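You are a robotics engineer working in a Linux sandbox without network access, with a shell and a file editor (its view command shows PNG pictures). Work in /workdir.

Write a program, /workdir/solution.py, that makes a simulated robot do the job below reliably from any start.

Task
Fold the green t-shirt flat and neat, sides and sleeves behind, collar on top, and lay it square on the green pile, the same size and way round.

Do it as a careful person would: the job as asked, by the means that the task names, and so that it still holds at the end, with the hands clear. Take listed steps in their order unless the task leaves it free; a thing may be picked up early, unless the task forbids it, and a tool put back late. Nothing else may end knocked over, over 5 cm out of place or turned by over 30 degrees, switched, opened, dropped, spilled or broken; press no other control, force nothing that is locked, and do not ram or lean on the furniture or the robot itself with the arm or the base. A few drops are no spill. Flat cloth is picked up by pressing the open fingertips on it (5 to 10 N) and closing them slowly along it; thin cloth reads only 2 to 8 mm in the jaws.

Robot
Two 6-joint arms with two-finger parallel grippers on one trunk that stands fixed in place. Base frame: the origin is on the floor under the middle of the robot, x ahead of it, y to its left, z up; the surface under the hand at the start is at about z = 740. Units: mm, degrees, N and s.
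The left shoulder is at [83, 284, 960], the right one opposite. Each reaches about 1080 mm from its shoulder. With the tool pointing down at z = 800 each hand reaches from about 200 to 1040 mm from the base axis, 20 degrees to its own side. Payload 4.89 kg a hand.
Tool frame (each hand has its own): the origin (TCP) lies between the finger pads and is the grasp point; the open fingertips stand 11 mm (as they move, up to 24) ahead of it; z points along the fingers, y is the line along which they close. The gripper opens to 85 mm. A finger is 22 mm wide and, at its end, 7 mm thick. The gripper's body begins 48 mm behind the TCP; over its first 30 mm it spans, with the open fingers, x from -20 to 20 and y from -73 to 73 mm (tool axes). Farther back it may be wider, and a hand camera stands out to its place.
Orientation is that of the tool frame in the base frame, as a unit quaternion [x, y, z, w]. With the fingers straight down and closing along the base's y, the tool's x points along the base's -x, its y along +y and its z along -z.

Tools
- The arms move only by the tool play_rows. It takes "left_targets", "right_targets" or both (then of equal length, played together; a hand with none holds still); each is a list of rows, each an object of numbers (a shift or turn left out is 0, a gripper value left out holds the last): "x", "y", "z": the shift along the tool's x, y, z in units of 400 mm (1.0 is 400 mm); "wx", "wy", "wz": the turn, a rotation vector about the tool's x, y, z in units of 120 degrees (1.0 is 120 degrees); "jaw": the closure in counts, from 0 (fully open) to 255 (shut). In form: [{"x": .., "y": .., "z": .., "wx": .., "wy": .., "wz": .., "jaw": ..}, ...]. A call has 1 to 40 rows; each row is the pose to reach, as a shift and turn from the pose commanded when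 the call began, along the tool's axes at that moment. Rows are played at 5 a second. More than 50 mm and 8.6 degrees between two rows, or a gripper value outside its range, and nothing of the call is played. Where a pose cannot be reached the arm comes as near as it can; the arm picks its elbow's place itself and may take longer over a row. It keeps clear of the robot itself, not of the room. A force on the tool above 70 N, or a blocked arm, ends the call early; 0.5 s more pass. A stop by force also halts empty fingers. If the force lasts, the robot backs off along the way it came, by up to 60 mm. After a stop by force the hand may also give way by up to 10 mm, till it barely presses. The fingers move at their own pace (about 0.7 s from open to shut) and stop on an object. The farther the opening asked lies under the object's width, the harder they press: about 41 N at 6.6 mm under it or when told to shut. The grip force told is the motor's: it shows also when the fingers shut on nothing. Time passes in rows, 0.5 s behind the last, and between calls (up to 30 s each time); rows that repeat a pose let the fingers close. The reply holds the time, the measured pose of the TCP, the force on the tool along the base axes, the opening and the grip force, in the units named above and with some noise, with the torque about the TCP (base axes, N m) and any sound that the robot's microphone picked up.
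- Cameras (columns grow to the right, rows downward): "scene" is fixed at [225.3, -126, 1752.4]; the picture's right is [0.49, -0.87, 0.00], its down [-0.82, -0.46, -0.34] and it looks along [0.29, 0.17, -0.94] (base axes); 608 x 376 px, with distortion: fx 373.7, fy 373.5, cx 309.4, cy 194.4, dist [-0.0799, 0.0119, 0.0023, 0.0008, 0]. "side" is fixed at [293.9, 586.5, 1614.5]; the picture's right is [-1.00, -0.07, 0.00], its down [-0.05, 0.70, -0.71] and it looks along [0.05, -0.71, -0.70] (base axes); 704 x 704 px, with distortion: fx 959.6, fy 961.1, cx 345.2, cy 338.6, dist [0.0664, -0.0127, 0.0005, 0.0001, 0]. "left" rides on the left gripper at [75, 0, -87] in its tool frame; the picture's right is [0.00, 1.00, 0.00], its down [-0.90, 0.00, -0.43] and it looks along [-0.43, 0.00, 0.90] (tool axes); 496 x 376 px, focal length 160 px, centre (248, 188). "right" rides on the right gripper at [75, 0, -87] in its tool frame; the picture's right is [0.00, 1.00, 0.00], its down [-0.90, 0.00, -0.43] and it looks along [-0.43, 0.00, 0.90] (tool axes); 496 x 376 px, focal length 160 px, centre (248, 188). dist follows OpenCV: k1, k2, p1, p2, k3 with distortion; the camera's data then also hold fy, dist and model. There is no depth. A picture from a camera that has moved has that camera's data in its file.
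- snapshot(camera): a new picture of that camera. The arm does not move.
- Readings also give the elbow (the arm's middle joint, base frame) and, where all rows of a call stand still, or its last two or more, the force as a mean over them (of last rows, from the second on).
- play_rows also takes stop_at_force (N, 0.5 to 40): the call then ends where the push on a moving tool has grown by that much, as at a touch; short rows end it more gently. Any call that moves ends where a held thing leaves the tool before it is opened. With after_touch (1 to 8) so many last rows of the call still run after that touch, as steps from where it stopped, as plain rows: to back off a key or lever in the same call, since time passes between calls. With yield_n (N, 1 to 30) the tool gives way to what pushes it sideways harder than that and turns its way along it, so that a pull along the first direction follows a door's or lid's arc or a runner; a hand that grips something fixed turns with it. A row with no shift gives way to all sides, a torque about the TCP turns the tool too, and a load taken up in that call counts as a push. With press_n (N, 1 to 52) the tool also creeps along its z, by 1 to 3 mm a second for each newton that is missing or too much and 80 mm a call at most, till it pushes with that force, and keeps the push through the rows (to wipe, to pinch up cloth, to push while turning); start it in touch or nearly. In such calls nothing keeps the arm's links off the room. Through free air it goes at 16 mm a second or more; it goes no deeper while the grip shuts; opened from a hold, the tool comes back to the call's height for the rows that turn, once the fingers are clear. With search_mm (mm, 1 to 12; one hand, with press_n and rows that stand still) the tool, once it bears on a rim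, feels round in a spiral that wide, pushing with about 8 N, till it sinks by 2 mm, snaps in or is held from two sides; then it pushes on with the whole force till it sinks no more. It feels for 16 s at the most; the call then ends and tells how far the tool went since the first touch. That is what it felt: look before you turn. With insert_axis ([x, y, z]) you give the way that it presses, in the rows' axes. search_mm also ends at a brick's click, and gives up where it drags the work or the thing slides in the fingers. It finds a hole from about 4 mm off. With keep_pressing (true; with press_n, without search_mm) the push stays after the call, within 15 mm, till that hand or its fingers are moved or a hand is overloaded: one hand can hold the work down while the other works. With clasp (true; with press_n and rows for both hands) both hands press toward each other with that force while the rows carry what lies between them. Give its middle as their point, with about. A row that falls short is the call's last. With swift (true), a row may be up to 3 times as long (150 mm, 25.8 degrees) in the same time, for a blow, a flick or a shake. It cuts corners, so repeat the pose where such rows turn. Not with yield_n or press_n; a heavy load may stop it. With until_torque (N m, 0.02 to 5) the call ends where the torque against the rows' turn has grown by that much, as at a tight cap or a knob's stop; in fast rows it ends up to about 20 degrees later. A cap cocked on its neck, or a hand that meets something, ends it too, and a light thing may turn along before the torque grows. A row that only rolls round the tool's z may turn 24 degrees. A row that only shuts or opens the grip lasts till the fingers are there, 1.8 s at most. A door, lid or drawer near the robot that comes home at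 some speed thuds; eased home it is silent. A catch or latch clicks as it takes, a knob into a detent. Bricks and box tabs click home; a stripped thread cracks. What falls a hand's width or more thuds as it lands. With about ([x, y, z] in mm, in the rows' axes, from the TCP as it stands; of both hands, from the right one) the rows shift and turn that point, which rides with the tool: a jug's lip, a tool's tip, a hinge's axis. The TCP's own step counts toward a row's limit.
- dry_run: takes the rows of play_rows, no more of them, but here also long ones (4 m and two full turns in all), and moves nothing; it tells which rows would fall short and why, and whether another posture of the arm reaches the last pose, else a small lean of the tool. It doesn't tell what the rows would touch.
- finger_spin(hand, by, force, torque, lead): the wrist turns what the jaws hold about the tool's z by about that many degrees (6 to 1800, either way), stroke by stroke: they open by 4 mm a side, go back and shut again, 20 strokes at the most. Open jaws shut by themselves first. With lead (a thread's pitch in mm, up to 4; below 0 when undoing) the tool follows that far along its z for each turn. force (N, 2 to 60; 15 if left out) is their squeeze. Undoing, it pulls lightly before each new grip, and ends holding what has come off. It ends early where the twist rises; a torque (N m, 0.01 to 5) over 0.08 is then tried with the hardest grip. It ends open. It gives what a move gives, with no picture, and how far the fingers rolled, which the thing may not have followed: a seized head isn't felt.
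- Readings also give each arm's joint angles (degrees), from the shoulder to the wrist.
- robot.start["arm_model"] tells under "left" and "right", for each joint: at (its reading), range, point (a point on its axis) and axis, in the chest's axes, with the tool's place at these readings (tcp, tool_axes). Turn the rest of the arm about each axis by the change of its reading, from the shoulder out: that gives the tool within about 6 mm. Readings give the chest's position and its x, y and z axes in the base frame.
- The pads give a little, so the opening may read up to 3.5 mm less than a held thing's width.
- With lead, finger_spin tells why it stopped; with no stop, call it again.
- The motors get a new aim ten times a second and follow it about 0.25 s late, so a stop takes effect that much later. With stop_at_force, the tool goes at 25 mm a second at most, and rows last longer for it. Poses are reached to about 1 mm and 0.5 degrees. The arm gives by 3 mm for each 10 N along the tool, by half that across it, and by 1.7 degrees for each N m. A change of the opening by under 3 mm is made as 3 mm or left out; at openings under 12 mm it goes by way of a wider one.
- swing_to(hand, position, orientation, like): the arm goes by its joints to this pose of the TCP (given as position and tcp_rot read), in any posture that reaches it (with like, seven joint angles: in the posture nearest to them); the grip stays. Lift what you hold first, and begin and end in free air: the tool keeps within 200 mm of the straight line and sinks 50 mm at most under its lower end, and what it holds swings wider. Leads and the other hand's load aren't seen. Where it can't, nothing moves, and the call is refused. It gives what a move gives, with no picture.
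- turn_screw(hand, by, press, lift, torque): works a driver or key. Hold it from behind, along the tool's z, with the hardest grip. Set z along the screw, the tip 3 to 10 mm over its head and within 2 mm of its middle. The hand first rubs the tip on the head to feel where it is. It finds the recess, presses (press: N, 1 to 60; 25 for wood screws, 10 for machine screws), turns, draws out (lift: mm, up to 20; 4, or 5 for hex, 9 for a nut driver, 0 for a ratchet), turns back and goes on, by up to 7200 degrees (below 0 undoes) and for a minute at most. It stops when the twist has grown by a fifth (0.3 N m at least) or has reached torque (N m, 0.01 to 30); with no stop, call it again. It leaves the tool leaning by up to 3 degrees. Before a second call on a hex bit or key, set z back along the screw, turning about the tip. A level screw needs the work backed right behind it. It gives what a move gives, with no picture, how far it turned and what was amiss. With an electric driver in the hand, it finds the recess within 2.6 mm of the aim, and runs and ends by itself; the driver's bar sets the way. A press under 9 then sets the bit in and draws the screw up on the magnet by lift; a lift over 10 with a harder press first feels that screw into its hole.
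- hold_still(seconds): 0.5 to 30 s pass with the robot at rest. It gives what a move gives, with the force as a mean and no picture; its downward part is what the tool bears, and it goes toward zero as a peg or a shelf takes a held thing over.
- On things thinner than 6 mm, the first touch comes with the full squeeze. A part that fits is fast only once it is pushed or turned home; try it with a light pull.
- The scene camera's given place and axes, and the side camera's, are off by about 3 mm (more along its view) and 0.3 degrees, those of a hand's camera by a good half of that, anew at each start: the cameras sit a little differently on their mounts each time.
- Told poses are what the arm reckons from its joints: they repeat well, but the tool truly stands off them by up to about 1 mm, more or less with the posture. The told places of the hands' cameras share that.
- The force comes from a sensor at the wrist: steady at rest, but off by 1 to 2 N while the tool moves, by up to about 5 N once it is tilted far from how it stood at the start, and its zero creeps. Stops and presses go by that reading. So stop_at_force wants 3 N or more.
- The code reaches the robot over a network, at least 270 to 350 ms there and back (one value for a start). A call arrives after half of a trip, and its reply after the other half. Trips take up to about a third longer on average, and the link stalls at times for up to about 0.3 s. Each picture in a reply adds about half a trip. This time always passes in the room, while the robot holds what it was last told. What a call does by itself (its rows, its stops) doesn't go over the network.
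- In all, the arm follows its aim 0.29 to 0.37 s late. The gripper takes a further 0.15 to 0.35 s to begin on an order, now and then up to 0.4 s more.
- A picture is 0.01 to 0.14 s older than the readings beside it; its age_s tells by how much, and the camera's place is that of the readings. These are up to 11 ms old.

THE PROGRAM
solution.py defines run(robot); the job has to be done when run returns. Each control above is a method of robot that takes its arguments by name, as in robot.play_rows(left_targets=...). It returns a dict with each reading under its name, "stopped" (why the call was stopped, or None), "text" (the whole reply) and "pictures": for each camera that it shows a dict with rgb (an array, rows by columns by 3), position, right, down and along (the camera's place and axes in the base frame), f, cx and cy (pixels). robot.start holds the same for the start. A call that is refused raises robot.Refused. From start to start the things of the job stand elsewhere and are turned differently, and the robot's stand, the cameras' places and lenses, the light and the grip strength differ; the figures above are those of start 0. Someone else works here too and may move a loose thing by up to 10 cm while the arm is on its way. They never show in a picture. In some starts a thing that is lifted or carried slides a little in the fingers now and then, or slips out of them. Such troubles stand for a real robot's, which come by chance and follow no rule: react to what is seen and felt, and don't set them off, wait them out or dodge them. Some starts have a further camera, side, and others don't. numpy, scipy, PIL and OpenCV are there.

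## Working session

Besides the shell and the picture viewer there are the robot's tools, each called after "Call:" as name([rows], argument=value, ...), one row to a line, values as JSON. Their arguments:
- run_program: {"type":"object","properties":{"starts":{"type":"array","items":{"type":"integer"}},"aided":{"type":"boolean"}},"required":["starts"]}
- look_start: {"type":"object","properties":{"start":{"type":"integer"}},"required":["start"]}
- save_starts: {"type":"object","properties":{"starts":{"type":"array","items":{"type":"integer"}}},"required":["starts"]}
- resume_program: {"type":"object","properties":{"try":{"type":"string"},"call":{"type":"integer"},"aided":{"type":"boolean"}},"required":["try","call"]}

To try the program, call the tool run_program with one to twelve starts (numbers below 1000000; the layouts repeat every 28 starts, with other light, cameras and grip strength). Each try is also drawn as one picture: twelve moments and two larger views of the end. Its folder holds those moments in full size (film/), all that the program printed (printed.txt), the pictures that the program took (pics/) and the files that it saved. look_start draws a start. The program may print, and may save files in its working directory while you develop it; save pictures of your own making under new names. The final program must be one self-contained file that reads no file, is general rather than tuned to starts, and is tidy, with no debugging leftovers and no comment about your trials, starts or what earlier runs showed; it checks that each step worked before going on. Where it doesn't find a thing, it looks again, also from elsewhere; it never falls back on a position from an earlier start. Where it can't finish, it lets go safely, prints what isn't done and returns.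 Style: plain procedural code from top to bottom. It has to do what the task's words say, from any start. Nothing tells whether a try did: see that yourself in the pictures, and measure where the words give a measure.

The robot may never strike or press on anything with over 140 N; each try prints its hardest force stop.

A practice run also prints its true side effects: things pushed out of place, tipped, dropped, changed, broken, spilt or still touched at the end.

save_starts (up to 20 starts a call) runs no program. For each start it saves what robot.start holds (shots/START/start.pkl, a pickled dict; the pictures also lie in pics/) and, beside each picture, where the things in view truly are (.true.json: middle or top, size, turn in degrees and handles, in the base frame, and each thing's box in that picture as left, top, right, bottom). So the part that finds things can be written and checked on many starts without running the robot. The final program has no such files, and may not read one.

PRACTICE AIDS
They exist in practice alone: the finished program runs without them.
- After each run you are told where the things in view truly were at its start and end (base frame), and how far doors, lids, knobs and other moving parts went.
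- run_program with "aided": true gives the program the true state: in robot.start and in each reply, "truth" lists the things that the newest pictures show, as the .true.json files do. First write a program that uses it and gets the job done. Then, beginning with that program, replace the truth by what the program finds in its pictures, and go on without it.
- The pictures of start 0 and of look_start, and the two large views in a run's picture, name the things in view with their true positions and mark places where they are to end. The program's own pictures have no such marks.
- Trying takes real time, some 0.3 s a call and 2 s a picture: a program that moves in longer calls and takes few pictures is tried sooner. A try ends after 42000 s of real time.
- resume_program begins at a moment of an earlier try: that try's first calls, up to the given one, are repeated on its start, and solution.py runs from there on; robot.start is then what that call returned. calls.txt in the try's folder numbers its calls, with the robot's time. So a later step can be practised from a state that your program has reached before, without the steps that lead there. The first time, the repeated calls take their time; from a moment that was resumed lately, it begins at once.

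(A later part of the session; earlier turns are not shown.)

```bash
cd /workdir; ls -la; cat lib.py
```

```text
total 76
drwxr-xr-x  7 agent agent  4096 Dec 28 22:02 .
drwxr-xr-x 22 root  root   4096 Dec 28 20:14 ..
drwxr-xr-x  2 agent agent  4096 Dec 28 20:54 __pycache__
-rw-r--r--  1 agent agent   795 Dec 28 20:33 geo.py
-rw-r--r--  1 agent agent 12968 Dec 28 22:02 lib.py
-rw-r--r--  1 agent agent   749 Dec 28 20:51 mont.py
drwxr-xr-x  2 agent agent  4096 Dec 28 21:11 pics
drwxr-xr-x 21 agent agent  4096 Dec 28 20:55 runs
drwxr-xr-x 36 agent agent  4096 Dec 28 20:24 shots
-rw-r--r--  1 agent agent  5761 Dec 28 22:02 solution.py
drwxr-xr-x  3 agent agent  4096 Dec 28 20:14 start0
-rw-r--r--  1 agent agent   929 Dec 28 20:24 summ.py
-rw-r--r--  1 agent agent  1290 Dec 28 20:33 t1.py
-rw-r--r--  1 agent agent  1042 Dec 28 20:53 t2.py
-rw-r--r--  1 agent agent  1244 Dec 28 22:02 t3.py
import time, os, json, pickle, sys, itertools
import numpy as np, cv2
from scipy.ndimage import binary_fill_holes
from scipy.spatial.transform import Rotation as Rot, Slerp
HANDS=('left','right'); SIDE={'left':1,'right':-1}
DOWN=Rot.from_quat([0,1,0,0]); TABLE=740.; TIP=24.
S={}
def A(*a): return np.array(a,float)
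def norm(v): return np.linalg.norm(v,axis=-1)
def unit(v): v=np.asarray(v,float); return v/max(norm(v),1e-9)
def wrap(a,m=360): return (a+m/2)%m-m/2
def ang(v): return np.degrees(np.arctan2(v[1],v[0]))
def vec(a): return A(np.cos(np.radians(a)),np.sin(np.radians(a)))
def perp(v): return A(-v[1],v[0])
def tool(heading,lean=0.,roll=0.): return Rot.from_euler('ZYZ',[heading,-lean,roll],degrees=True)*DOWN
def down(yaw=0.): return tool(yaw)
# ---------------- kinematics
def heading(h,p):
    d=A(p[0]-60,p[1]-420*SIDE[h])
    return ang(d)+SIDE[h]*np.degrees(np.arcsin(134/max(norm(d),140)))
def arm(h,p,R):
    """links as (start,end,radius), the wrist's distance from the shoulder, and the last joint's angle"""
    x,y,z=R.as_matrix().T; w2=p-242*z; out=A(*vec(heading(h,w2)),0); n=A(-out[1],out[0],0); up=A(0,0,1)
    e=unit(np.cross(z,n)); base=A(60,420*SIDE[h],960); inward=-SIDE[h]*n
    w1=w2-100*e; q=w1-base; r,dz=q@out,q[2]; d=np.hypot(r,dz); c=np.clip(d,60,816)
    a=np.arctan2(dz,r)+np.arccos(np.clip((425**2+c*c-392**2)/(2*425*c),-1,1))
    elbow=base+425*(np.cos(a)*out+np.sin(a)*up); fore=base+r*out+dz*up
    links=[(base-[0,0,170],base+[0,0,20],68),(base+138*inward,elbow+138*inward,58),(elbow+150*inward,elbow,58),(elbow,fore,42),
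           (fore-15*inward,w1,46),(w1-20*e,w2,46),(w2-20*z,p-75*z,46),(p-55*z-45*y,p-55*z+45*y,22),(p-55*z,p+15*z,18),
           (p-100*z,p-90*z+78*x,24)]
    roll=np.degrees(np.arctan2(-x@np.cross(-z,e),-x@e))
    return links,d,roll,r
def beads(links):
    t=np.linspace(0,1,8)[:,None]
    return np.concatenate([a+(b-a)*t for a,b,r in links]),np.repeat([r for a,b,r in links],8)
def room(h,p,R):
    links,d,roll,r=arm(h,p,R); P,rad=beads(links); T=S.get('table',{})
    own=(norm(P[32:,None]-P[None,:16])-rad[32:,None]-rad[None,:16]).min()
    plate=np.maximum(P[32:,0]-175,P[32:,2]-805)-rad[32:]
    return min(798-d,r-170,(168-abs(roll))*3,own-25,plate.min()-15,(T.get('far',2000)-P[:,0]-rad).min()-20,(P[16:56,2]-rad[16:56]).min()-TABLE-15,P[79,2]-rad[79]-TABLE-8)
def apart(left,right):
    (P,a),(Q,b)=beads(arm('left',*left)[0]),beads(arm('right',*right)[0])
    return (norm(P[:,None]-Q[None])-a[:,None]-b[None]).min()
LEANS=sorted(range(-48,105,4),key=abs)
LEVEL=sorted(itertools.product(range(-75,76,15),range(-52,53,4)),key=lambda c:abs(c[0])/15+abs(c[1])/8)
def place(h,f,yaw,level=False):
    """tool pose that has the shut fingertips at f"""
    f=np.asarray(f,float); hd=heading(h,f); best=None
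    for c in (LEVEL if level else LEANS):
        if level and abs(yaw+c[0]-hd)>165: continue
        R=tool(yaw+c[0],c[1]) if level else tool(hd,c,yaw-hd); z=R.apply([0,0,1])
        p=f-TIP*z+[0,0,11*np.hypot(z[0],z[1])]; m=room(h,p,R)
        if m>=0: return p,R,m
        if best is None or m>best[2]: best=(p,R,m)
    return best
def plan(ways):
    """ways: hand -> [(fingertip point, inward direction, level)]; picks which way round each tool stands"""
    opts={}
    for h,w in ways.items():
        opts[h]=[]
        for k in range(-3,4):
            rel=[a+180*k-heading(h,f) for f,a,l in w]
            if max(np.abs(rel))<160 or (max(np.abs(rel))<200 and k and False):
                P=[place(h,f,a+180*k,l) for f,a,l in w]
                opts[h].append((P,min(0,min(q[2] for q in P))*5-0.1*np.mean(np.abs(rel))))
        if not opts[h]:
            k=-np.round(np.mean([a-heading(h,f) for f,a,l in w])/180)
            P=[place(h,f,heading(h,f)+np.clip(a+180*k-heading(h,f),-155,155),l) for f,a,l in w]; opts[h].append((P,min(0,min(q[2] for q in P))*5))
    best=None
    for combo in itertools.product(*opts.values()):
        sc=sum(c[1] for c in combo); gap=999
        if len(combo)==2:
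            d=dict(zip(opts,combo)); gap=min(apart(a[:2],b[:2]) for a,b in zip(d['left'][0],d['right'][0])); sc+=3*min(0,gap-40)
        if best is None or sc>best[0]: best=(sc,combo,gap)
    out={h:[q[:2] for q in c[0]] for h,c in zip(opts,best[1])}
    print('    plan gap %.0f'%best[2],{h:[(int(q[2]),int(np.degrees(np.arccos(-q[1].apply([0,0,1])[2]))),int(arm(h,*q[:2])[2])) for q in c[0]] for h,c in zip(opts,best[1])})
    return out
# ---------------- robot
def measured(h):
    r=S['last']; return np.array(r[h+'_position'],float),Rot.from_quat(r[h+'_tcp_rot'])
def tips(h): p,R=S['cmd'][h]; return p+R.apply([0,0,TIP])
def begin(robot):
    sys.stdout=open('log.txt','w',buffering=1)
    S['t0']=time.time(); S['last']=robot.start; S['robot']=robot; S['truth']=robot.start.get('truth')
    S['cmd']={h:measured(h) for h in HANDS}; S['n']=0; S['cam']={}
    for h in HANDS:
        if h in robot.start.get('pictures',{}): mount(h,robot.start['pictures'][h])
def mount(h,pic):
    p,R=measured(h); rows=float(project(pic,p+R.apply([14,0,27]))[1]); pic['rows']=rows
    mid=np.tan(np.mean(np.arctan((A(0,rows)-pic['cy'])/pic['f'])))
    S['cam'][h]=(R.inv().apply(pic['position']-p),R.inv().apply(unit(pic['along']+mid*np.asarray(pic['down']))))
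def shirt():
    for t in S['truth'] or []:
        if t['name']=='green t-shirt': S['shirt']=t
    return S.get('shirt')
def note(tag,r):
    S['n']+=1
    if r.get('truth'): S['truth']=r['truth']
    if 'time' in r:
        S['last']=r
        print(f"#{S['n']} [{time.time()-S['t0']:.0f}s] {tag} t={r['time']}",*[f"{h[0]} {r[h+'_position']} F{r[h+'_ft_force']} o{r[h+'_opening']}" for h in HANDS],flush=True)
        extra=[l for l in r['text'].split('\n') if not l.startswith(('left_','right_','time','chest','left joints','right joints'))]
        if extra: print('    !',tag,extra)
    return r
def pt():
    t=shirt()
    if t: print('    truth',t['own_corners'],'neck',t['neck'],'open',t['lies_open'],'top',t['top_z'])
def snap(cam): return note('snap '+cam,S['robot'].snapshot(camera=cam))['pictures'][cam]
def hold(s): return note('hold',S['robot'].hold_still(seconds=s))
def jaw_for(w): return float(np.interp(w,[0,14,29.5,49.2,72.4,85],[235,200,160,107,40,0])) if w>0 else 255.
def row(p0,R0,p,R,jaw=None):
    d=R0.inv().apply(p-p0)/400; w=np.degrees((R0.inv()*R).as_rotvec())/120
    o=dict(zip(('x','y','z','wx','wy','wz'),map(float,[*d,*w])))
    if jaw is not None: o['jaw']=float(jaw)
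    return o
def play(tag,tracks,**kw):
    n=max(len(t) for t in tracks.values())
    for i in range(0,n,40):
        r=note(tag,S['robot'].play_rows(**{h+'_targets':[row(*S['cmd'][h],*q) for q in t[i:i+40]] for h,t in tracks.items()},**kw))
        for h,t in tracks.items():
            p,R=t[i:i+40][-1][:2]; pm,Rm=measured(h); f=np.array(r[h+'_ft_force'])
            if i+40>=n or r['stopped'] or norm(pm-p)>25:
                p=pm-(0.3*f if norm(f)>4 else 0)
                if np.degrees((Rm.inv()*R).magnitude())>(3 if norm(f)>4 else 0.7): R=Rm
            S['cmd'][h]=(np.array(p,float),R)
        if r['stopped'] or any(norm(S['cmd'][h][0]-t[i:i+40][-1][0])>25 for h,t in tracks.items()): break
    return r
def between(h,a,b):
    """poses from a to b, such that the last joint does not pass its stop"""
    ra,rb=arm(h,*a)[2],arm(h,*b)[2]; n=int(abs(rb-ra)//50)+1
    if n==1: return [b]
    spin=lambda d:Rot.from_euler('z',d,degrees=True)
    sl=Slerp([0,1],Rot.concatenate([a[1]*spin(ra),b[1]*spin(rb)]))
    return [(a[0]+(b[0]-a[0])*t,sl(t)*spin(-ra-(rb-ra)*t)) for t in np.arange(1,n+1)/n]
def move(tag,ways,step=48,jaw=None,tail=0,**opts):
    keys={}
    for h,w in ways.items():
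        w=[S['cmd'][h]]+[(np.array(q[0],float),q[1]) for q in w]; u=[0.]; poses=[w[0]]
        for i in range(len(w)-1):
            b=between(h,w[i],w[i+1]); poses+=b; u+=list(i+np.arange(1,len(b)+1)/len(b))
        keys[h]=(np.array(u),np.array([q[0] for q in poses]),Slerp(u,Rot.concatenate([q[1] for q in poses])))
    at=lambda h,u:(np.stack([np.interp(u,keys[h][0],keys[h][1][:,k]) for k in range(3)],-1),keys[h][2](u))
    U=np.unique(np.round(np.concatenate([k[0] for k in keys.values()]),9)); turn=8.2*max(step,48)/48; seg=np.full(len(U)-1,1e-3)
    for h in ways:
        P,R=at(h,U); seg=np.maximum(seg,np.maximum(norm(np.diff(P,axis=0))/step,np.degrees((R[:-1].inv()*R[1:]).magnitude())/turn))
    cum=np.r_[0,np.cumsum(seg)]; n=1
    while (v:=np.minimum(1,np.minimum(np.arange(1,n+1),np.arange(n,0,-1))/2.5)).sum()<cum[-1]: n+=1
    u=np.interp(np.r_[np.cumsum(v)/v.sum(),[1]*tail]*cum[-1],cum,U); tracks={}
    for h in ways:
        P,R=at(h,u); tracks[h]=[(P[i],R[i],None if jaw is None else jaw_for(jaw)) for i in range(len(u))]
    if step>50: opts['swift']=True
    return play(tag,tracks,**opts)
def raised(q,dz): return (q[0]+[0,0,dz],q[1])
def travel(goals,jaw=None,z=900):
    ways={}
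    for h,g in goals.items():
        c=S['cmd'][h]; ways[h]=[raised(c,max(0,z-c[0][2])),raised(g,max(0,z-g[0][2])),g]
    return move('travel',ways,step=80,jaw=jaw,tail=1)
def pinch(poses,w=45,rows=(0,),force=7):
    travel({h:raised(q,50) for h,q in poses.items()},jaw=w)
    move('down',{h:[raised(q,0)] for h,q in poses.items()},step=25)
    play('close',{h:[(*S['cmd'][h],jaw_for(u)) for u in rows] for h in poses},press_n=force)
def release(hs,w=40):
    play('open',{h:[(*S['cmd'][h],jaw_for(w))] for h in hs})
# ---------------- vision
X0,Y0,PX,NR,NC=1400,950,2.,660,1000
def to_mm(c,r): return np.stack([X0-np.asarray(r)*PX,Y0-np.asarray(c)*PX],-1)
def to_px(p): p=np.asarray(p,float); return np.stack([(Y0-p[...,1])/PX,(X0-p[...,0])/PX],-1)
_r,_c=np.mgrid[0:NR,0:NC]; GRID=to_mm(_c,_r).astype(np.float32)
def project(pic,P):
    d=P-np.asarray(pic['position'],np.float32)
    z=d@np.asarray(pic['along'],np.float32); z=np.where(z>1,z,np.nan)
    x=d@np.asarray(pic['right'],np.float32)/z; y=d@np.asarray(pic['down'],np.float32)/z
    if 'dist' in pic:
        k1,k2,p1,p2,k3=[float(k) for k in pic['dist']]; r2=x*x+y*y; r2=np.where(r2<2.0,r2,np.nan)
        k=1+k1*r2+k2*r2*r2+k3*r2**3
        x,y=x*k+2*p1*x*y+p2*(r2+2*x*x), y*k+p1*(r2+2*y*y)+2*p2*x*y
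    return pic['cx']+pic['f']*x, pic['cy']+pic.get('fy',pic['f'])*y
def colours(rgb):
    f=cv2.GaussianBlur(rgb,(0,0),0.8).astype(np.float32); r,g,b=f[...,0],f[...,1],f[...,2]
    green=(g>1.12*r+1)&(g>1.08*b+1)
    wood=(r>0.97*g)&(r>1.3*b)&(g>1.1*b)&(r>45)
    return green,wood
def look(h):
    pic=snap(h); mount(h,pic); return pic
def viewpoint(h,xy,height,yaw,z=TABLE):
    c,ray=S['cam'][h]; hd=heading(h,xy); best=None
    for lean in LEANS:
        R=tool(hd,lean,yaw-hd)*Rot.align_vectors([[0,0,1]],[ray])[0]
        p=A(*xy,z)-R.apply(c+height*ray); m=room(h,p,R)
        if m>=0: return p,R
        if best is None or m>best[0]: best=(m,p,R)
    return best[1:]
def overhead(pics,z=TABLE+3):
    out=np.zeros((NR,NC,3),np.uint8); best=np.full((NR,NC),np.inf,np.float32)
    P=np.dstack([GRID,np.full((NR,NC),z,np.float32)])
    for pic in pics:
        u,v=[np.nan_to_num(a,nan=-9).astype(np.float32) for a in project(pic,P)]
        H,W=pic['rgb'].shape[:2]; ok=(u>1)&(u<W-2)&(v>1)&(v<pic.get('rows',H)-2)
        d=P-np.asarray(pic['position'],np.float32)
        cost=np.linalg.norm(d,axis=-1)/pic['f']+3*np.hypot(d[...,0],d[...,1])/np.abs(d[...,2])
        im=cv2.remap(pic['rgb'],u,v,cv2.INTER_CUBIC)
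        if 'rows' not in pic:
            g,w=colours(im); cost=cost+10+100*~(g|w)
        take=ok&(cost<best); out[take]=im[take]; best[take]=cost[take]
    return out
def blobs(mask,least=3000):
    n,lab,st,cen=cv2.connectedComponentsWithStats(mask.astype(np.uint8),connectivity=4)
    return [lab==i for i in np.argsort(-st[:,4]) if i and st[i,4]*PX*PX>least]
def outline(m):
    c=max(cv2.findContours(m.astype(np.uint8),cv2.RETR_EXTERNAL,cv2.CHAIN_APPROX_NONE)[0],key=len)[:,0]
    return to_mm(c[:,0],c[:,1])
def find_table(im):
    g,w=colours(im); m=blobs(cv2.morphologyEx((g|w).astype(np.uint8),cv2.MORPH_OPEN,np.ones((9,9))))[0]
    cols=m.sum(0); rows=m.sum(1)
    c=np.flatnonzero(cols>0.75*np.percentile(cols[cols>0],60)); r=np.flatnonzero(rows>0.6*rows.max())
    return dict(near=float(X0-r[-1]*PX),far=float(X0-r[0]*PX),left=float(Y0-c[0]*PX),right=float(Y0-c[-1]*PX))
def survey(name,centre,height=420,z=TABLE+3):
    travel({h:viewpoint(h,A(*centre)+[0,SIDE[h]*0.45*height],height,90*SIDE[h],z) for h in HANDS})
    pics=[look(h) for h in HANDS]; im=overhead(pics,z); t=shirt(); pickle.dump((pics,t,S.get('table')),open(name+'.pkl','wb'))
    save(name,im,t['own_corners']+[t['neck']] if t else []); pt(); return im
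def save(name,im,pts=()):
    im=im[...,::-1].copy()
    for i,p in enumerate(pts):
        q=tuple(int(a) for a in to_px(np.asarray(p)[:2])); cv2.circle(im,q,3,(0,0,255),1); cv2.putText(im,str(i),(q[0]+5,q[1]),0,.4,(0,0,255),1)
    T=S.get('table')
    if T:
        c0,r0=to_px([T['near']+720,T['left']+20]).astype(int); im=im[max(r0,0):r0+390,max(c0,0):c0+640]
    cv2.imwrite(name+'.png',im)
```

```bash
cd /workdir; cat solution.py; echo ------; cat t3.py; echo -----; cat mont.py
```

```text
import sys; sys.path.insert(0,'/workdir')
from lib import *
Z=TABLE
def P(xy,z): return A(xy[0],xy[1],z)
def tail(pl,a=1,b=None): return {h:w[a:b] for h,w in pl.items()}
def first(pl): return {h:w[0] for h,w in pl.items()}
def corners():
    t=shirt(); return [A(*c[:2]) for c in t['own_corners']]+[A(*t['neck'][:2])]
def hem_ways(g,inw,H,m):
    span=norm(g['left']-g['right']); line=ang(g['left']-g['right']); hang=465; mid=(g['left']+g['right'])/2
    keys=[(mid,Z+200,line,None),((mid+H+[0,hang+m])/2,Z+hang+50,(line+35)/2,0),(H+[0,hang+m],Z+hang+15,35,0),
          (H+[0,hang*.7+m*.8],Z+hang*.68,12,.4),(H+[0,hang*.35+m*.7],Z+hang*.35,0,.8),(H+[0,m*.5],Z+25,0,1),(H,Z+10,0,1)]
    ways={}
    for h in HANDS:
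        s=SIDE[h]; to=line+(180 if s>0 else 0); d0=wrap(inw[h]-to)
        ways[h]=[(P(g[h],Z+2),to+d0,True)]
        for c,z,a,k in keys:
            ways[h].append((P(c+s*vec(a)*span/2,z),a+(180 if s>0 else 0)+(d0/2 if k is None else -s*45*k),z<Z+30))
    return ways
def fold_ways(g,inw,o,u,zend=12):
    """mirror the grips about the line through o along u"""
    n=perp(u); ways={}
    for h in HANDS:
        other=[k for k in HANDS if k!=h][0]; d=(g[h]-o)@n; foot=g[h]-d*n; to=ang(u*np.sign((g[other]-g[h])@u)); d0=wrap(inw[h]-to)
        ways[h]=[(P(g[h],Z+2),to+d0,True)]
        for a in (30,60,90,120,150,180):
            c,s=np.cos(np.radians(a)),np.sin(np.radians(a))
            ways[h].append((P(foot+n*d*c,Z+max(abs(d)*s*0.8,zend)),to+d0*c,a==180))
    return ways
def run(robot):
    begin(robot); k=int(os.getcwd().split('start')[-1]); var=k%3
    rows=[(0,),(22,0),(0,)][var]
    pics=[robot.start['pictures']['scene']]
    travel({h:viewpoint(h,(600,SIDE[h]*330),620,60*SIDE[h]) for h in HANDS}); pics+=[look(h) for h in HANDS]
    im=overhead(pics); T=S['table']=find_table(im); print(T); T['far']=T['near']+705; save('a0',im)
    piles=[t for t in robot.start['truth'] if t['name'].startswith('folded')]; pile=piles[0]; y0=pile['centre'][1]+200
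    if k in (2,3):
        for w,lean in ((45,0),(0,0),(45,30)):
            R=tool(0,lean); q=(A(T['near']+300,T['left']-150,Z+45),R); travel({'left':q},jaw=w); move('touch',{'left':[raised(q,-30)]},step=3,stop_at_force=5); hold(.5)
    t=shirt(); c=A(*t['centre']); g=A(*t['own_corners'][3]); out=unit((g-c)[:2])
    xw=max(T['near']+200,520); y0=max(y0,-250); g=g[:2]-14*out; a=-90+wrap(ang(-out)+90)
    pl=plan({'left':[(P(g,Z+3),a,True),(P(g,Z+300),a,False),(A(xw,y0+60,1400),-90,False),(A(xw,y0+420,1055),-90,False)]})
    travel({'right':place('right',A(500,-450,1050),0)[:2]})
    pinch(first(pl),rows=rows)
    move('lift',tail(pl,1,3),step=70,tail=2); pt()
    move('lay',{'left':pl['left'][3:],'right':[viewpoint('right',(xw,y0+40),300,-60)]},step=48,tail=1)
    im=overhead([look('right')]); pt()
    green=colours(im)[0]&(GRID[...,1]>y0-60)&(GRID[...,0]<T['far'])
    o=outline(binary_fill_holes(blobs(green)[0])); e=o[np.argmin(o[:,1]-0.3*o[:,0])]
    near=o[norm(o-e)<45]; out=unit(e-near.mean(0)); t=shirt(); save('a1',im,t['own_corners']+[t['neck'],e])
    ym=y0+290; z=1190; g=e-14*out
    pr=plan({'right':[(P(g,Z+3),ang(-out),True),(A(xw,ym-235,z),90,False)]})
    move('down',{'right':[raised(pr['right'][0],60),pr['right'][0]]},jaw=45,step=60)
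    play('close',{'right':[(*S['cmd']['right'],jaw_for(u)) for u in rows]},press_n=7)
    yaws={h:heading(h,S['cmd'][h][0])+arm(h,*S['cmd'][h])[2] for h in HANDS}; yaws={h:90+180*np.round((yaws[h]-90)/180) for h in HANDS}
    move('lift2',{h:[place(h,A(xw,ym+SIDE[h]*235,z),yaws[h])] for h in HANDS},step=60); pt()
    move('stretch',{h:[(S['cmd'][h][0]+[0,SIDE[h]*70,0],S['cmd'][h][1])] for h in HANDS},step=10,stop_at_force=3); pt()
    span=norm(tips('left')-tips('right'))-12; print('span',span)
    if T['near']<420: xs=[T['near']+590,T['near']+570,max(T['near']+130,370)]
    else: xs=[T['near']+20,T['near']+40,min(T['near']+470,960)]
    move('lay2',{h:[place(h,A(x,ym+SIDE[h]*span/2,zz),yaws[h]) for x,zz in zip(xs,(1180,1130,765))] for h in HANDS},step=48)
    release(HANDS)
    survey('a2',(T['near']+330,ym))
    C=corners(); i=0 if C[0][1]>C[1][1] else 1; hem={'left':C[i],'right':C[1-i]}
    e=unit(hem['left']-hem['right']); n=perp(e)*np.sign(perp(e)@(A(*shirt()['centre'][:2])-hem['left']))
    inw={h:unit(n-SIDE[h]*e) for h in HANDS}; g={h:hem[h]+inw[h]*[20,20,26][var] for h in HANDS}
    xc=max(T['near']+240,min(T['near']+300,700),555); yh=max(pile['centre'][1]+200,-180,420-np.sqrt(1030**2-(xc+100)**2)); H=A(xc,yh)
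    pl=plan(hem_ways(g,{h:ang(inw[h]) for h in HANDS},H,min(100,T['left']-20-yh-465)))
    pinch(first(pl),rows=rows)
    move('hemlift',tail(pl,1,4),step=60,tail=1); pt()
    move('hemlay',tail(pl,4),step=40); release(HANDS)
    cen=(xc,yh+230); survey('a3',cen,350)
    if shirt()['lies_open']<0.8: return
    C=corners(); hm=(C[0]+C[1])/2; u=unit(C[4]-hm); n=perp(u); neck=C[4]; print('dims',[np.round([(c-hm)@n,(c-hm)@u]) for c in C])
    for j,s in enumerate((-1,1)):
        C=corners(); i=0 if (C[0]-C[1])@n*s>0 else 1
        ih=unit(u-s*n); isl=unit(-s*n-0.1*u); g={'right':C[i]+20*ih,'left':C[3-i]+20*isl}
        if g['left'][0]<T['near']+14: g['left']+=isl*(T['near']+14-g['left'][0])
        inw={'right':ang(ih),'left':ang(isl)}
        if var==2: inw={'right':ang(u),'left':ang(-u)}
        pl=plan(fold_ways(g,inw,hm+s*n*105,u)); pinch(first(pl),rows=rows)
        move('fold',tail(pl),step=35); release(HANDS); survey('a%d'%(4+j),cen,350)
    L=(neck-hm)@u; g={h:hm+u*(L-25)-SIDE[h]*n*88 for h in HANDS}; inw={h:ang(-u+SIDE[h]*n) for h in HANDS}
    if k%2: inw={h:ang(SIDE[h]*n) for h in HANDS}
    pl=plan(fold_ways(g,inw,hm+u*(L/2-8),n,25)); pinch(first(pl),rows=rows)
    move('fold3',tail(pl),step=35); release(HANDS); survey('a6',hm+u*120,280,Z+15)
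------
import solution as s, lib, time
from lib import *
for near,py,left in ((190,-365,650),(240,-120,792),(340,-555,496),(588,-247,748),(536,-309,600)):
    T=S['table']=dict(near=near,far=near+705,left=left); print(T)
    ym=max(py+200,-250)+290
    far=near<420; x=near+500 if far else near+80
    g={'left':A(x,ym+160),'right':A(x,ym-160)}; inw={'left':-135 if far else -45,'right':135 if far else 45}
    xc=max(T['near']+240,min(T['near']+300,700),555); yh=max(py+200,-180,420-np.sqrt(1030**2-(xc+100)**2)); H=A(xc,yh); print(H)
    t=time.time(); plan(s.hem_ways(g,inw,H,min(100,T['left']-20-yh-465))); print(time.time()-t)
    u=A(0,1); n=perp(u); hm=H-14*u
    for sg in (-1,1):
        g={'right':H+sg*n*160,'left':hm+u*400+sg*n*(255 if sg<0 else min(255,xc-near-14))}
        plan(s.fold_ways(g,{'right':ang(u-sg*n),'left':ang(-sg*n)},hm+sg*n*105,u))
    g={h:hm+u*455-SIDE[h]*n*88 for h in HANDS}; inw={h:ang(-u+SIDE[h]*n) for h in HANDS}
    plan(s.fold_ways(g,inw,hm+u*232,n,25))
print(arm('left',A(608.7,376.8,1084.7),DOWN)[1:],arm('left',A(608.7,376.8,1084.7),DOWN)[0][3], arm('right',A(563.4,-228.8,1058.4),DOWN)[1:])
print(room('right',A(394,-376,1050),tool(22,50)), [room('left',A(x,440,775),down(90)) for x in (300,320,340,360)])
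-----
import sys, cv2, numpy as np, glob
out=sys.argv[1]; cols=int(sys.argv[2]); w=int(sys.argv[3]); fs=[f for a in sys.argv[4:] for f in sorted(glob.glob(a))]
ims=[]
for f in fs:
    im=cv2.imread(f); im=cv2.resize(im,(w,int(w*im.shape[0]/im.shape[1])),interpolation=cv2.INTER_AREA if w<im.shape[1] else cv2.INTER_CUBIC)
    cv2.putText(im,f.replace('runs/','').replace('start','s').replace('pics/','').replace('.png','').replace('.jpg',''),(3,14),0,.45,(0,255,255),1); ims.append(im)
rows=[]
for i in range(0,len(ims),cols):
    g=ims[i:i+cols]; h=max(x.shape[0] for x in g)
    g=[np.pad(x,((0,h-x.shape[0]),(0,0),(0,0))) for x in g]+[np.zeros((h,w,3),np.uint8)]*(cols-len(g)); rows.append(np.hstack(g))
cv2.imwrite('pics/'+out+'.png',np.vstack(rows))
```

```bash
cd /workdir; sed -i 's/np.arccos(-q\[1\].apply(\[0,0,1\])\[2\])/np.arccos(np.clip(-q[1].apply([0,0,1])[2],-1,1))/' lib.py; python3 t3.py
```

```text
{'near': 190, 'far': 895, 'left': 650}
[ 555. -165.]
    plan gap 55 {'left': [(40, 0, 45), (121, 0, 67), (31, 0, 51), (61, 0, 16), (117, 0, -4), (111, 0, -18), (59, 0, -14), (28, 0, -12)], 'right': [(40, 0, 114), (121, 0, 91), (1, 8, 25), (15, 19, -18), (97, 0, -20), (156, 0, -6), (63, 0, 19), (48, 0, 26)]}
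0.030994415283203125
    plan gap 266 {'left': [(0, 15, -153), (4, 8, -155), (60, 0, -129), (148, 0, -83), (141, 0, -38), (98, 0, -4), (50, 0, 8)], 'right': [(40, 0, 124), (60, 0, 118), (76, 0, 101), (82, 0, 78), (76, 0, 55), (60, 0, 38), (50, 0, 32)]}
    plan gap 272 {'left': [(11, 0, 14), (28, 0, 1), (77, 0, -33), (146, 0, -80), (122, 0, -127), (39, 0, -155), (39, 0, -155)], 'right': [(40, 0, 26), (60, 0, 32), (76, 0, 49), (82, 0, 73), (76, 0, 96), (60, 0, 114), (50, 0, 120)]}
    plan gap -36 {'left': [(40, 0, 45), (127, 0, 42), (186, 0, 34), (180, 0, 20), (125, 0, 6), (87, 0, -4), (63, 0, -8)], 'right': [(40, 0, -95), (115, 0, -87), (165, 0, -66), (188, 0, -36), (180, 0, -4), (127, 0, 20), (63, 0, 29)]}
{'near': 240, 'far': 945, 'left': 792}
[555.  80.]
    plan gap -67 {'left': [(40, 0, 24), (121, 0, 47), (3, 3, 32), (8, 0, -2), (143, 0, -26), (161, 0, -38), (63, 0, -31), (48, 0, -28)], 'right': [(4, 11, 73), (2, 12, 77), (2, 44, 13), (1, 68, -27), (10, 23, -30), (72, 0, -19), (63, 0, -1), (48, 0, 1)]}
0.04034900665283203
    plan gap 238 {'left': [(40, 0, -13), (89, 0, -2), (136, 0, 29), (158, 0, 72), (141, 0, 115), (66, 0, 145), (33, 0, 156)], 'right': [(40, 0, 107), (60, 0, 100), (76, 0, 83), (82, 0, 60), (76, 0, 36), (60, 0, 19), (50, 0, 12)]}
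    plan gap 237 {'left': [(19, 15, 147), (15, 11, 127), (18, 0, 101), (99, 0, 63), (141, 0, 22), (98, 0, -7), (50, 0, -19)], 'right': [(40, 0, 1), (60, 0, 8), (76, 0, 25), (82, 0, 50), (76, 0, 74), (60, 0, 91), (50, 0, 98)]}
    plan gap -36 {'left': [(40, 0, 22), (127, 0, 18), (192, 0, 10), (216, 0, -1), (192, 0, -12), (127, 0, -22), (63, 0, -25)], 'right': [(9, 36, -149), (5, 23, -97), (16, 11, -78), (49, 0, -51), (148, 0, -23), (127, 0, -1), (63, 0, 6)]}
{'near': 340, 'far': 1045, 'left': 496}
[ 640. -180.]
    plan gap 70 {'left': [(40, 0, 51), (56, 0, 73), (18, 16, 57), (17, 3, 19), (60, 0, -3), (52, 0, -18), (1, 4, -17), (7, 11, -14)], 'right': [(40, 0, 123), (32, 0, 100), (0, 15, 33), (11, 24, -13), (69, 0, -14), (200, 0, 0), (63, 0, 25), (48, 0, 31)]}
0.019389629364013672
    plan gap 272 {'left': [(32, 0, -155), (39, 0, -155), (103, 0, -129), (158, 0, -83), (141, 0, -37), (98, 0, -3), (50, 0, 8)], 'right': [(40, 0, 126), (60, 0, 120), (76, 0, 104), (82, 0, 81), (76, 0, 58), (60, 0, 41), (50, 0, 35)]}
    plan gap 272 {'left': [(40, 0, 13), (98, 0, 0), (141, 0, -34), (158, 0, -80), (123, 0, -126), (39, 0, -155), (39, 0, -154)], 'right': [(40, 0, 31), (60, 0, 37), (76, 0, 54), (82, 0, 77), (76, 0, 100), (60, 0, 117), (50, 0, 123)]}
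    plan gap -36 {'left': [(40, 0, 47), (127, 0, 43), (157, 0, 33), (103, 0, 19), (50, 0, 4), (15, 0, -6), (3, 0, -11)], 'right': [(40, 0, -89), (80, 0, -82), (126, 0, -61), (195, 0, -31), (192, 0, 0), (127, 0, 24), (63, 0, 33)]}
{'near': 588, 'far': 1293, 'left': 748}
[828.         -26.89596105]
    plan gap 41 {'left': [(40, 0, 123), (199, 0, 101), (8, 15, 44), (0, 36, 13), (2, 19, -13), (5, 15, -31), (4, 27, -30), (8, 36, -26)], 'right': [(40, 0, 15), (77, 0, 37), (11, 39, 23), (-18, 84, -11), (4, 31, -13), (7, 0, 0), (63, 0, 19), (48, 0, 22)]}
0.06646323204040527
    plan gap 249 {'left': [(7, 31, -4), (0, 23, 7), (0, 11, 40), (15, 0, 85), (92, 0, 129), (39, 0, 155), (39, 0, 155)], 'right': [(3, 35, 150), (5, 23, 113), (8, 19, 96), (0, 11, 73), (8, 7, 50), (9, 3, 33), (16, 4, 28)]}
    plan gap 238 {'left': [(39, 0, 155), (39, 0, 155), (120, 0, 127), (134, 0, 83), (121, 0, 39), (86, 0, 6), (50, 0, -5)], 'right': [(40, 0, 22), (60, 0, 29), (76, 0, 46), (82, 0, 69), (76, 0, 92), (60, 0, 109), (50, 0, 115)]}
    plan gap -47 {'left': [(40, 0, 36), (39, 0, 32), (18, 0, 21), (9, 3, 6), (0, 7, -9), (16, 16, -20), (5, 16, -26)], 'right': [(-6, 52, -167), (0, 39, -81), (1, 23, -61), (1, 7, -33), (37, 0, -4), (97, 0, 17), (63, 0, 25)]}
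{'near': 536, 'far': 1241, 'left': 600}
[ 776. -109.]
    plan gap 61 {'left': [(40, 0, 129), (183, 0, 106), (14, 8, 48), (0, 23, 17), (8, 12, -8), (14, 11, -25), (5, 23, -24), (7, 31, -21)], 'right': [(40, 0, 17), (152, 0, 39), (8, 23, 25), (1, 47, -10), (2, 11, -11), (99, 0, 1), (63, 0, 23), (48, 0, 27)]}
0.05266213417053223
    plan gap 194 {'left': [(8, 23, -154), (12, 16, -155), (5, 3, -134), (56, 0, -89), (133, 0, -44), (98, 0, -11), (50, 0, 0)], 'right': [(6, 16, 120), (1, 3, 117), (18, 3, 100), (25, 0, 78), (51, 0, 55), (60, 0, 38), (50, 0, 32)]}
    plan gap 267 {'left': [(40, 0, 1), (86, 0, -11), (121, 0, -44), (134, 0, -89), (101, 0, -134), (39, 0, -155), (38, 0, -155)], 'right': [(40, 0, 27), (60, 0, 34), (76, 0, 51), (82, 0, 74), (76, 0, 97), (60, 0, 114), (50, 0, 120)]}
    plan gap -32 {'left': [(40, 0, 41), (83, 0, 37), (53, 0, 27), (13, 0, 12), (13, 8, -3), (3, 12, -15), (10, 16, -20)], 'right': [(5, 24, -129), (13, 15, -79), (5, 3, -59), (53, 0, -30), (125, 0, 0), (127, 0, 21), (63, 0, 30)]}
(np.float64(568.0523060022414), np.float64(-9.589155284499196), np.float64(433.8369882276799)) (array([ 105.19150623,  427.63477306, 1382.52152372]), array([ 487.77523767,  492.26948452, 1326.7       ]), 42) (np.float64(541.8260135046365), np.float64(-6.388461540343018), np.float64(421.5486554483675))
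-174.86989933937528 [np.float64(-69.89003023337398), np.float64(-46.29483689463045), np.float64(-23.33423423587942), np.float64(-0.8457691211227143)]
```

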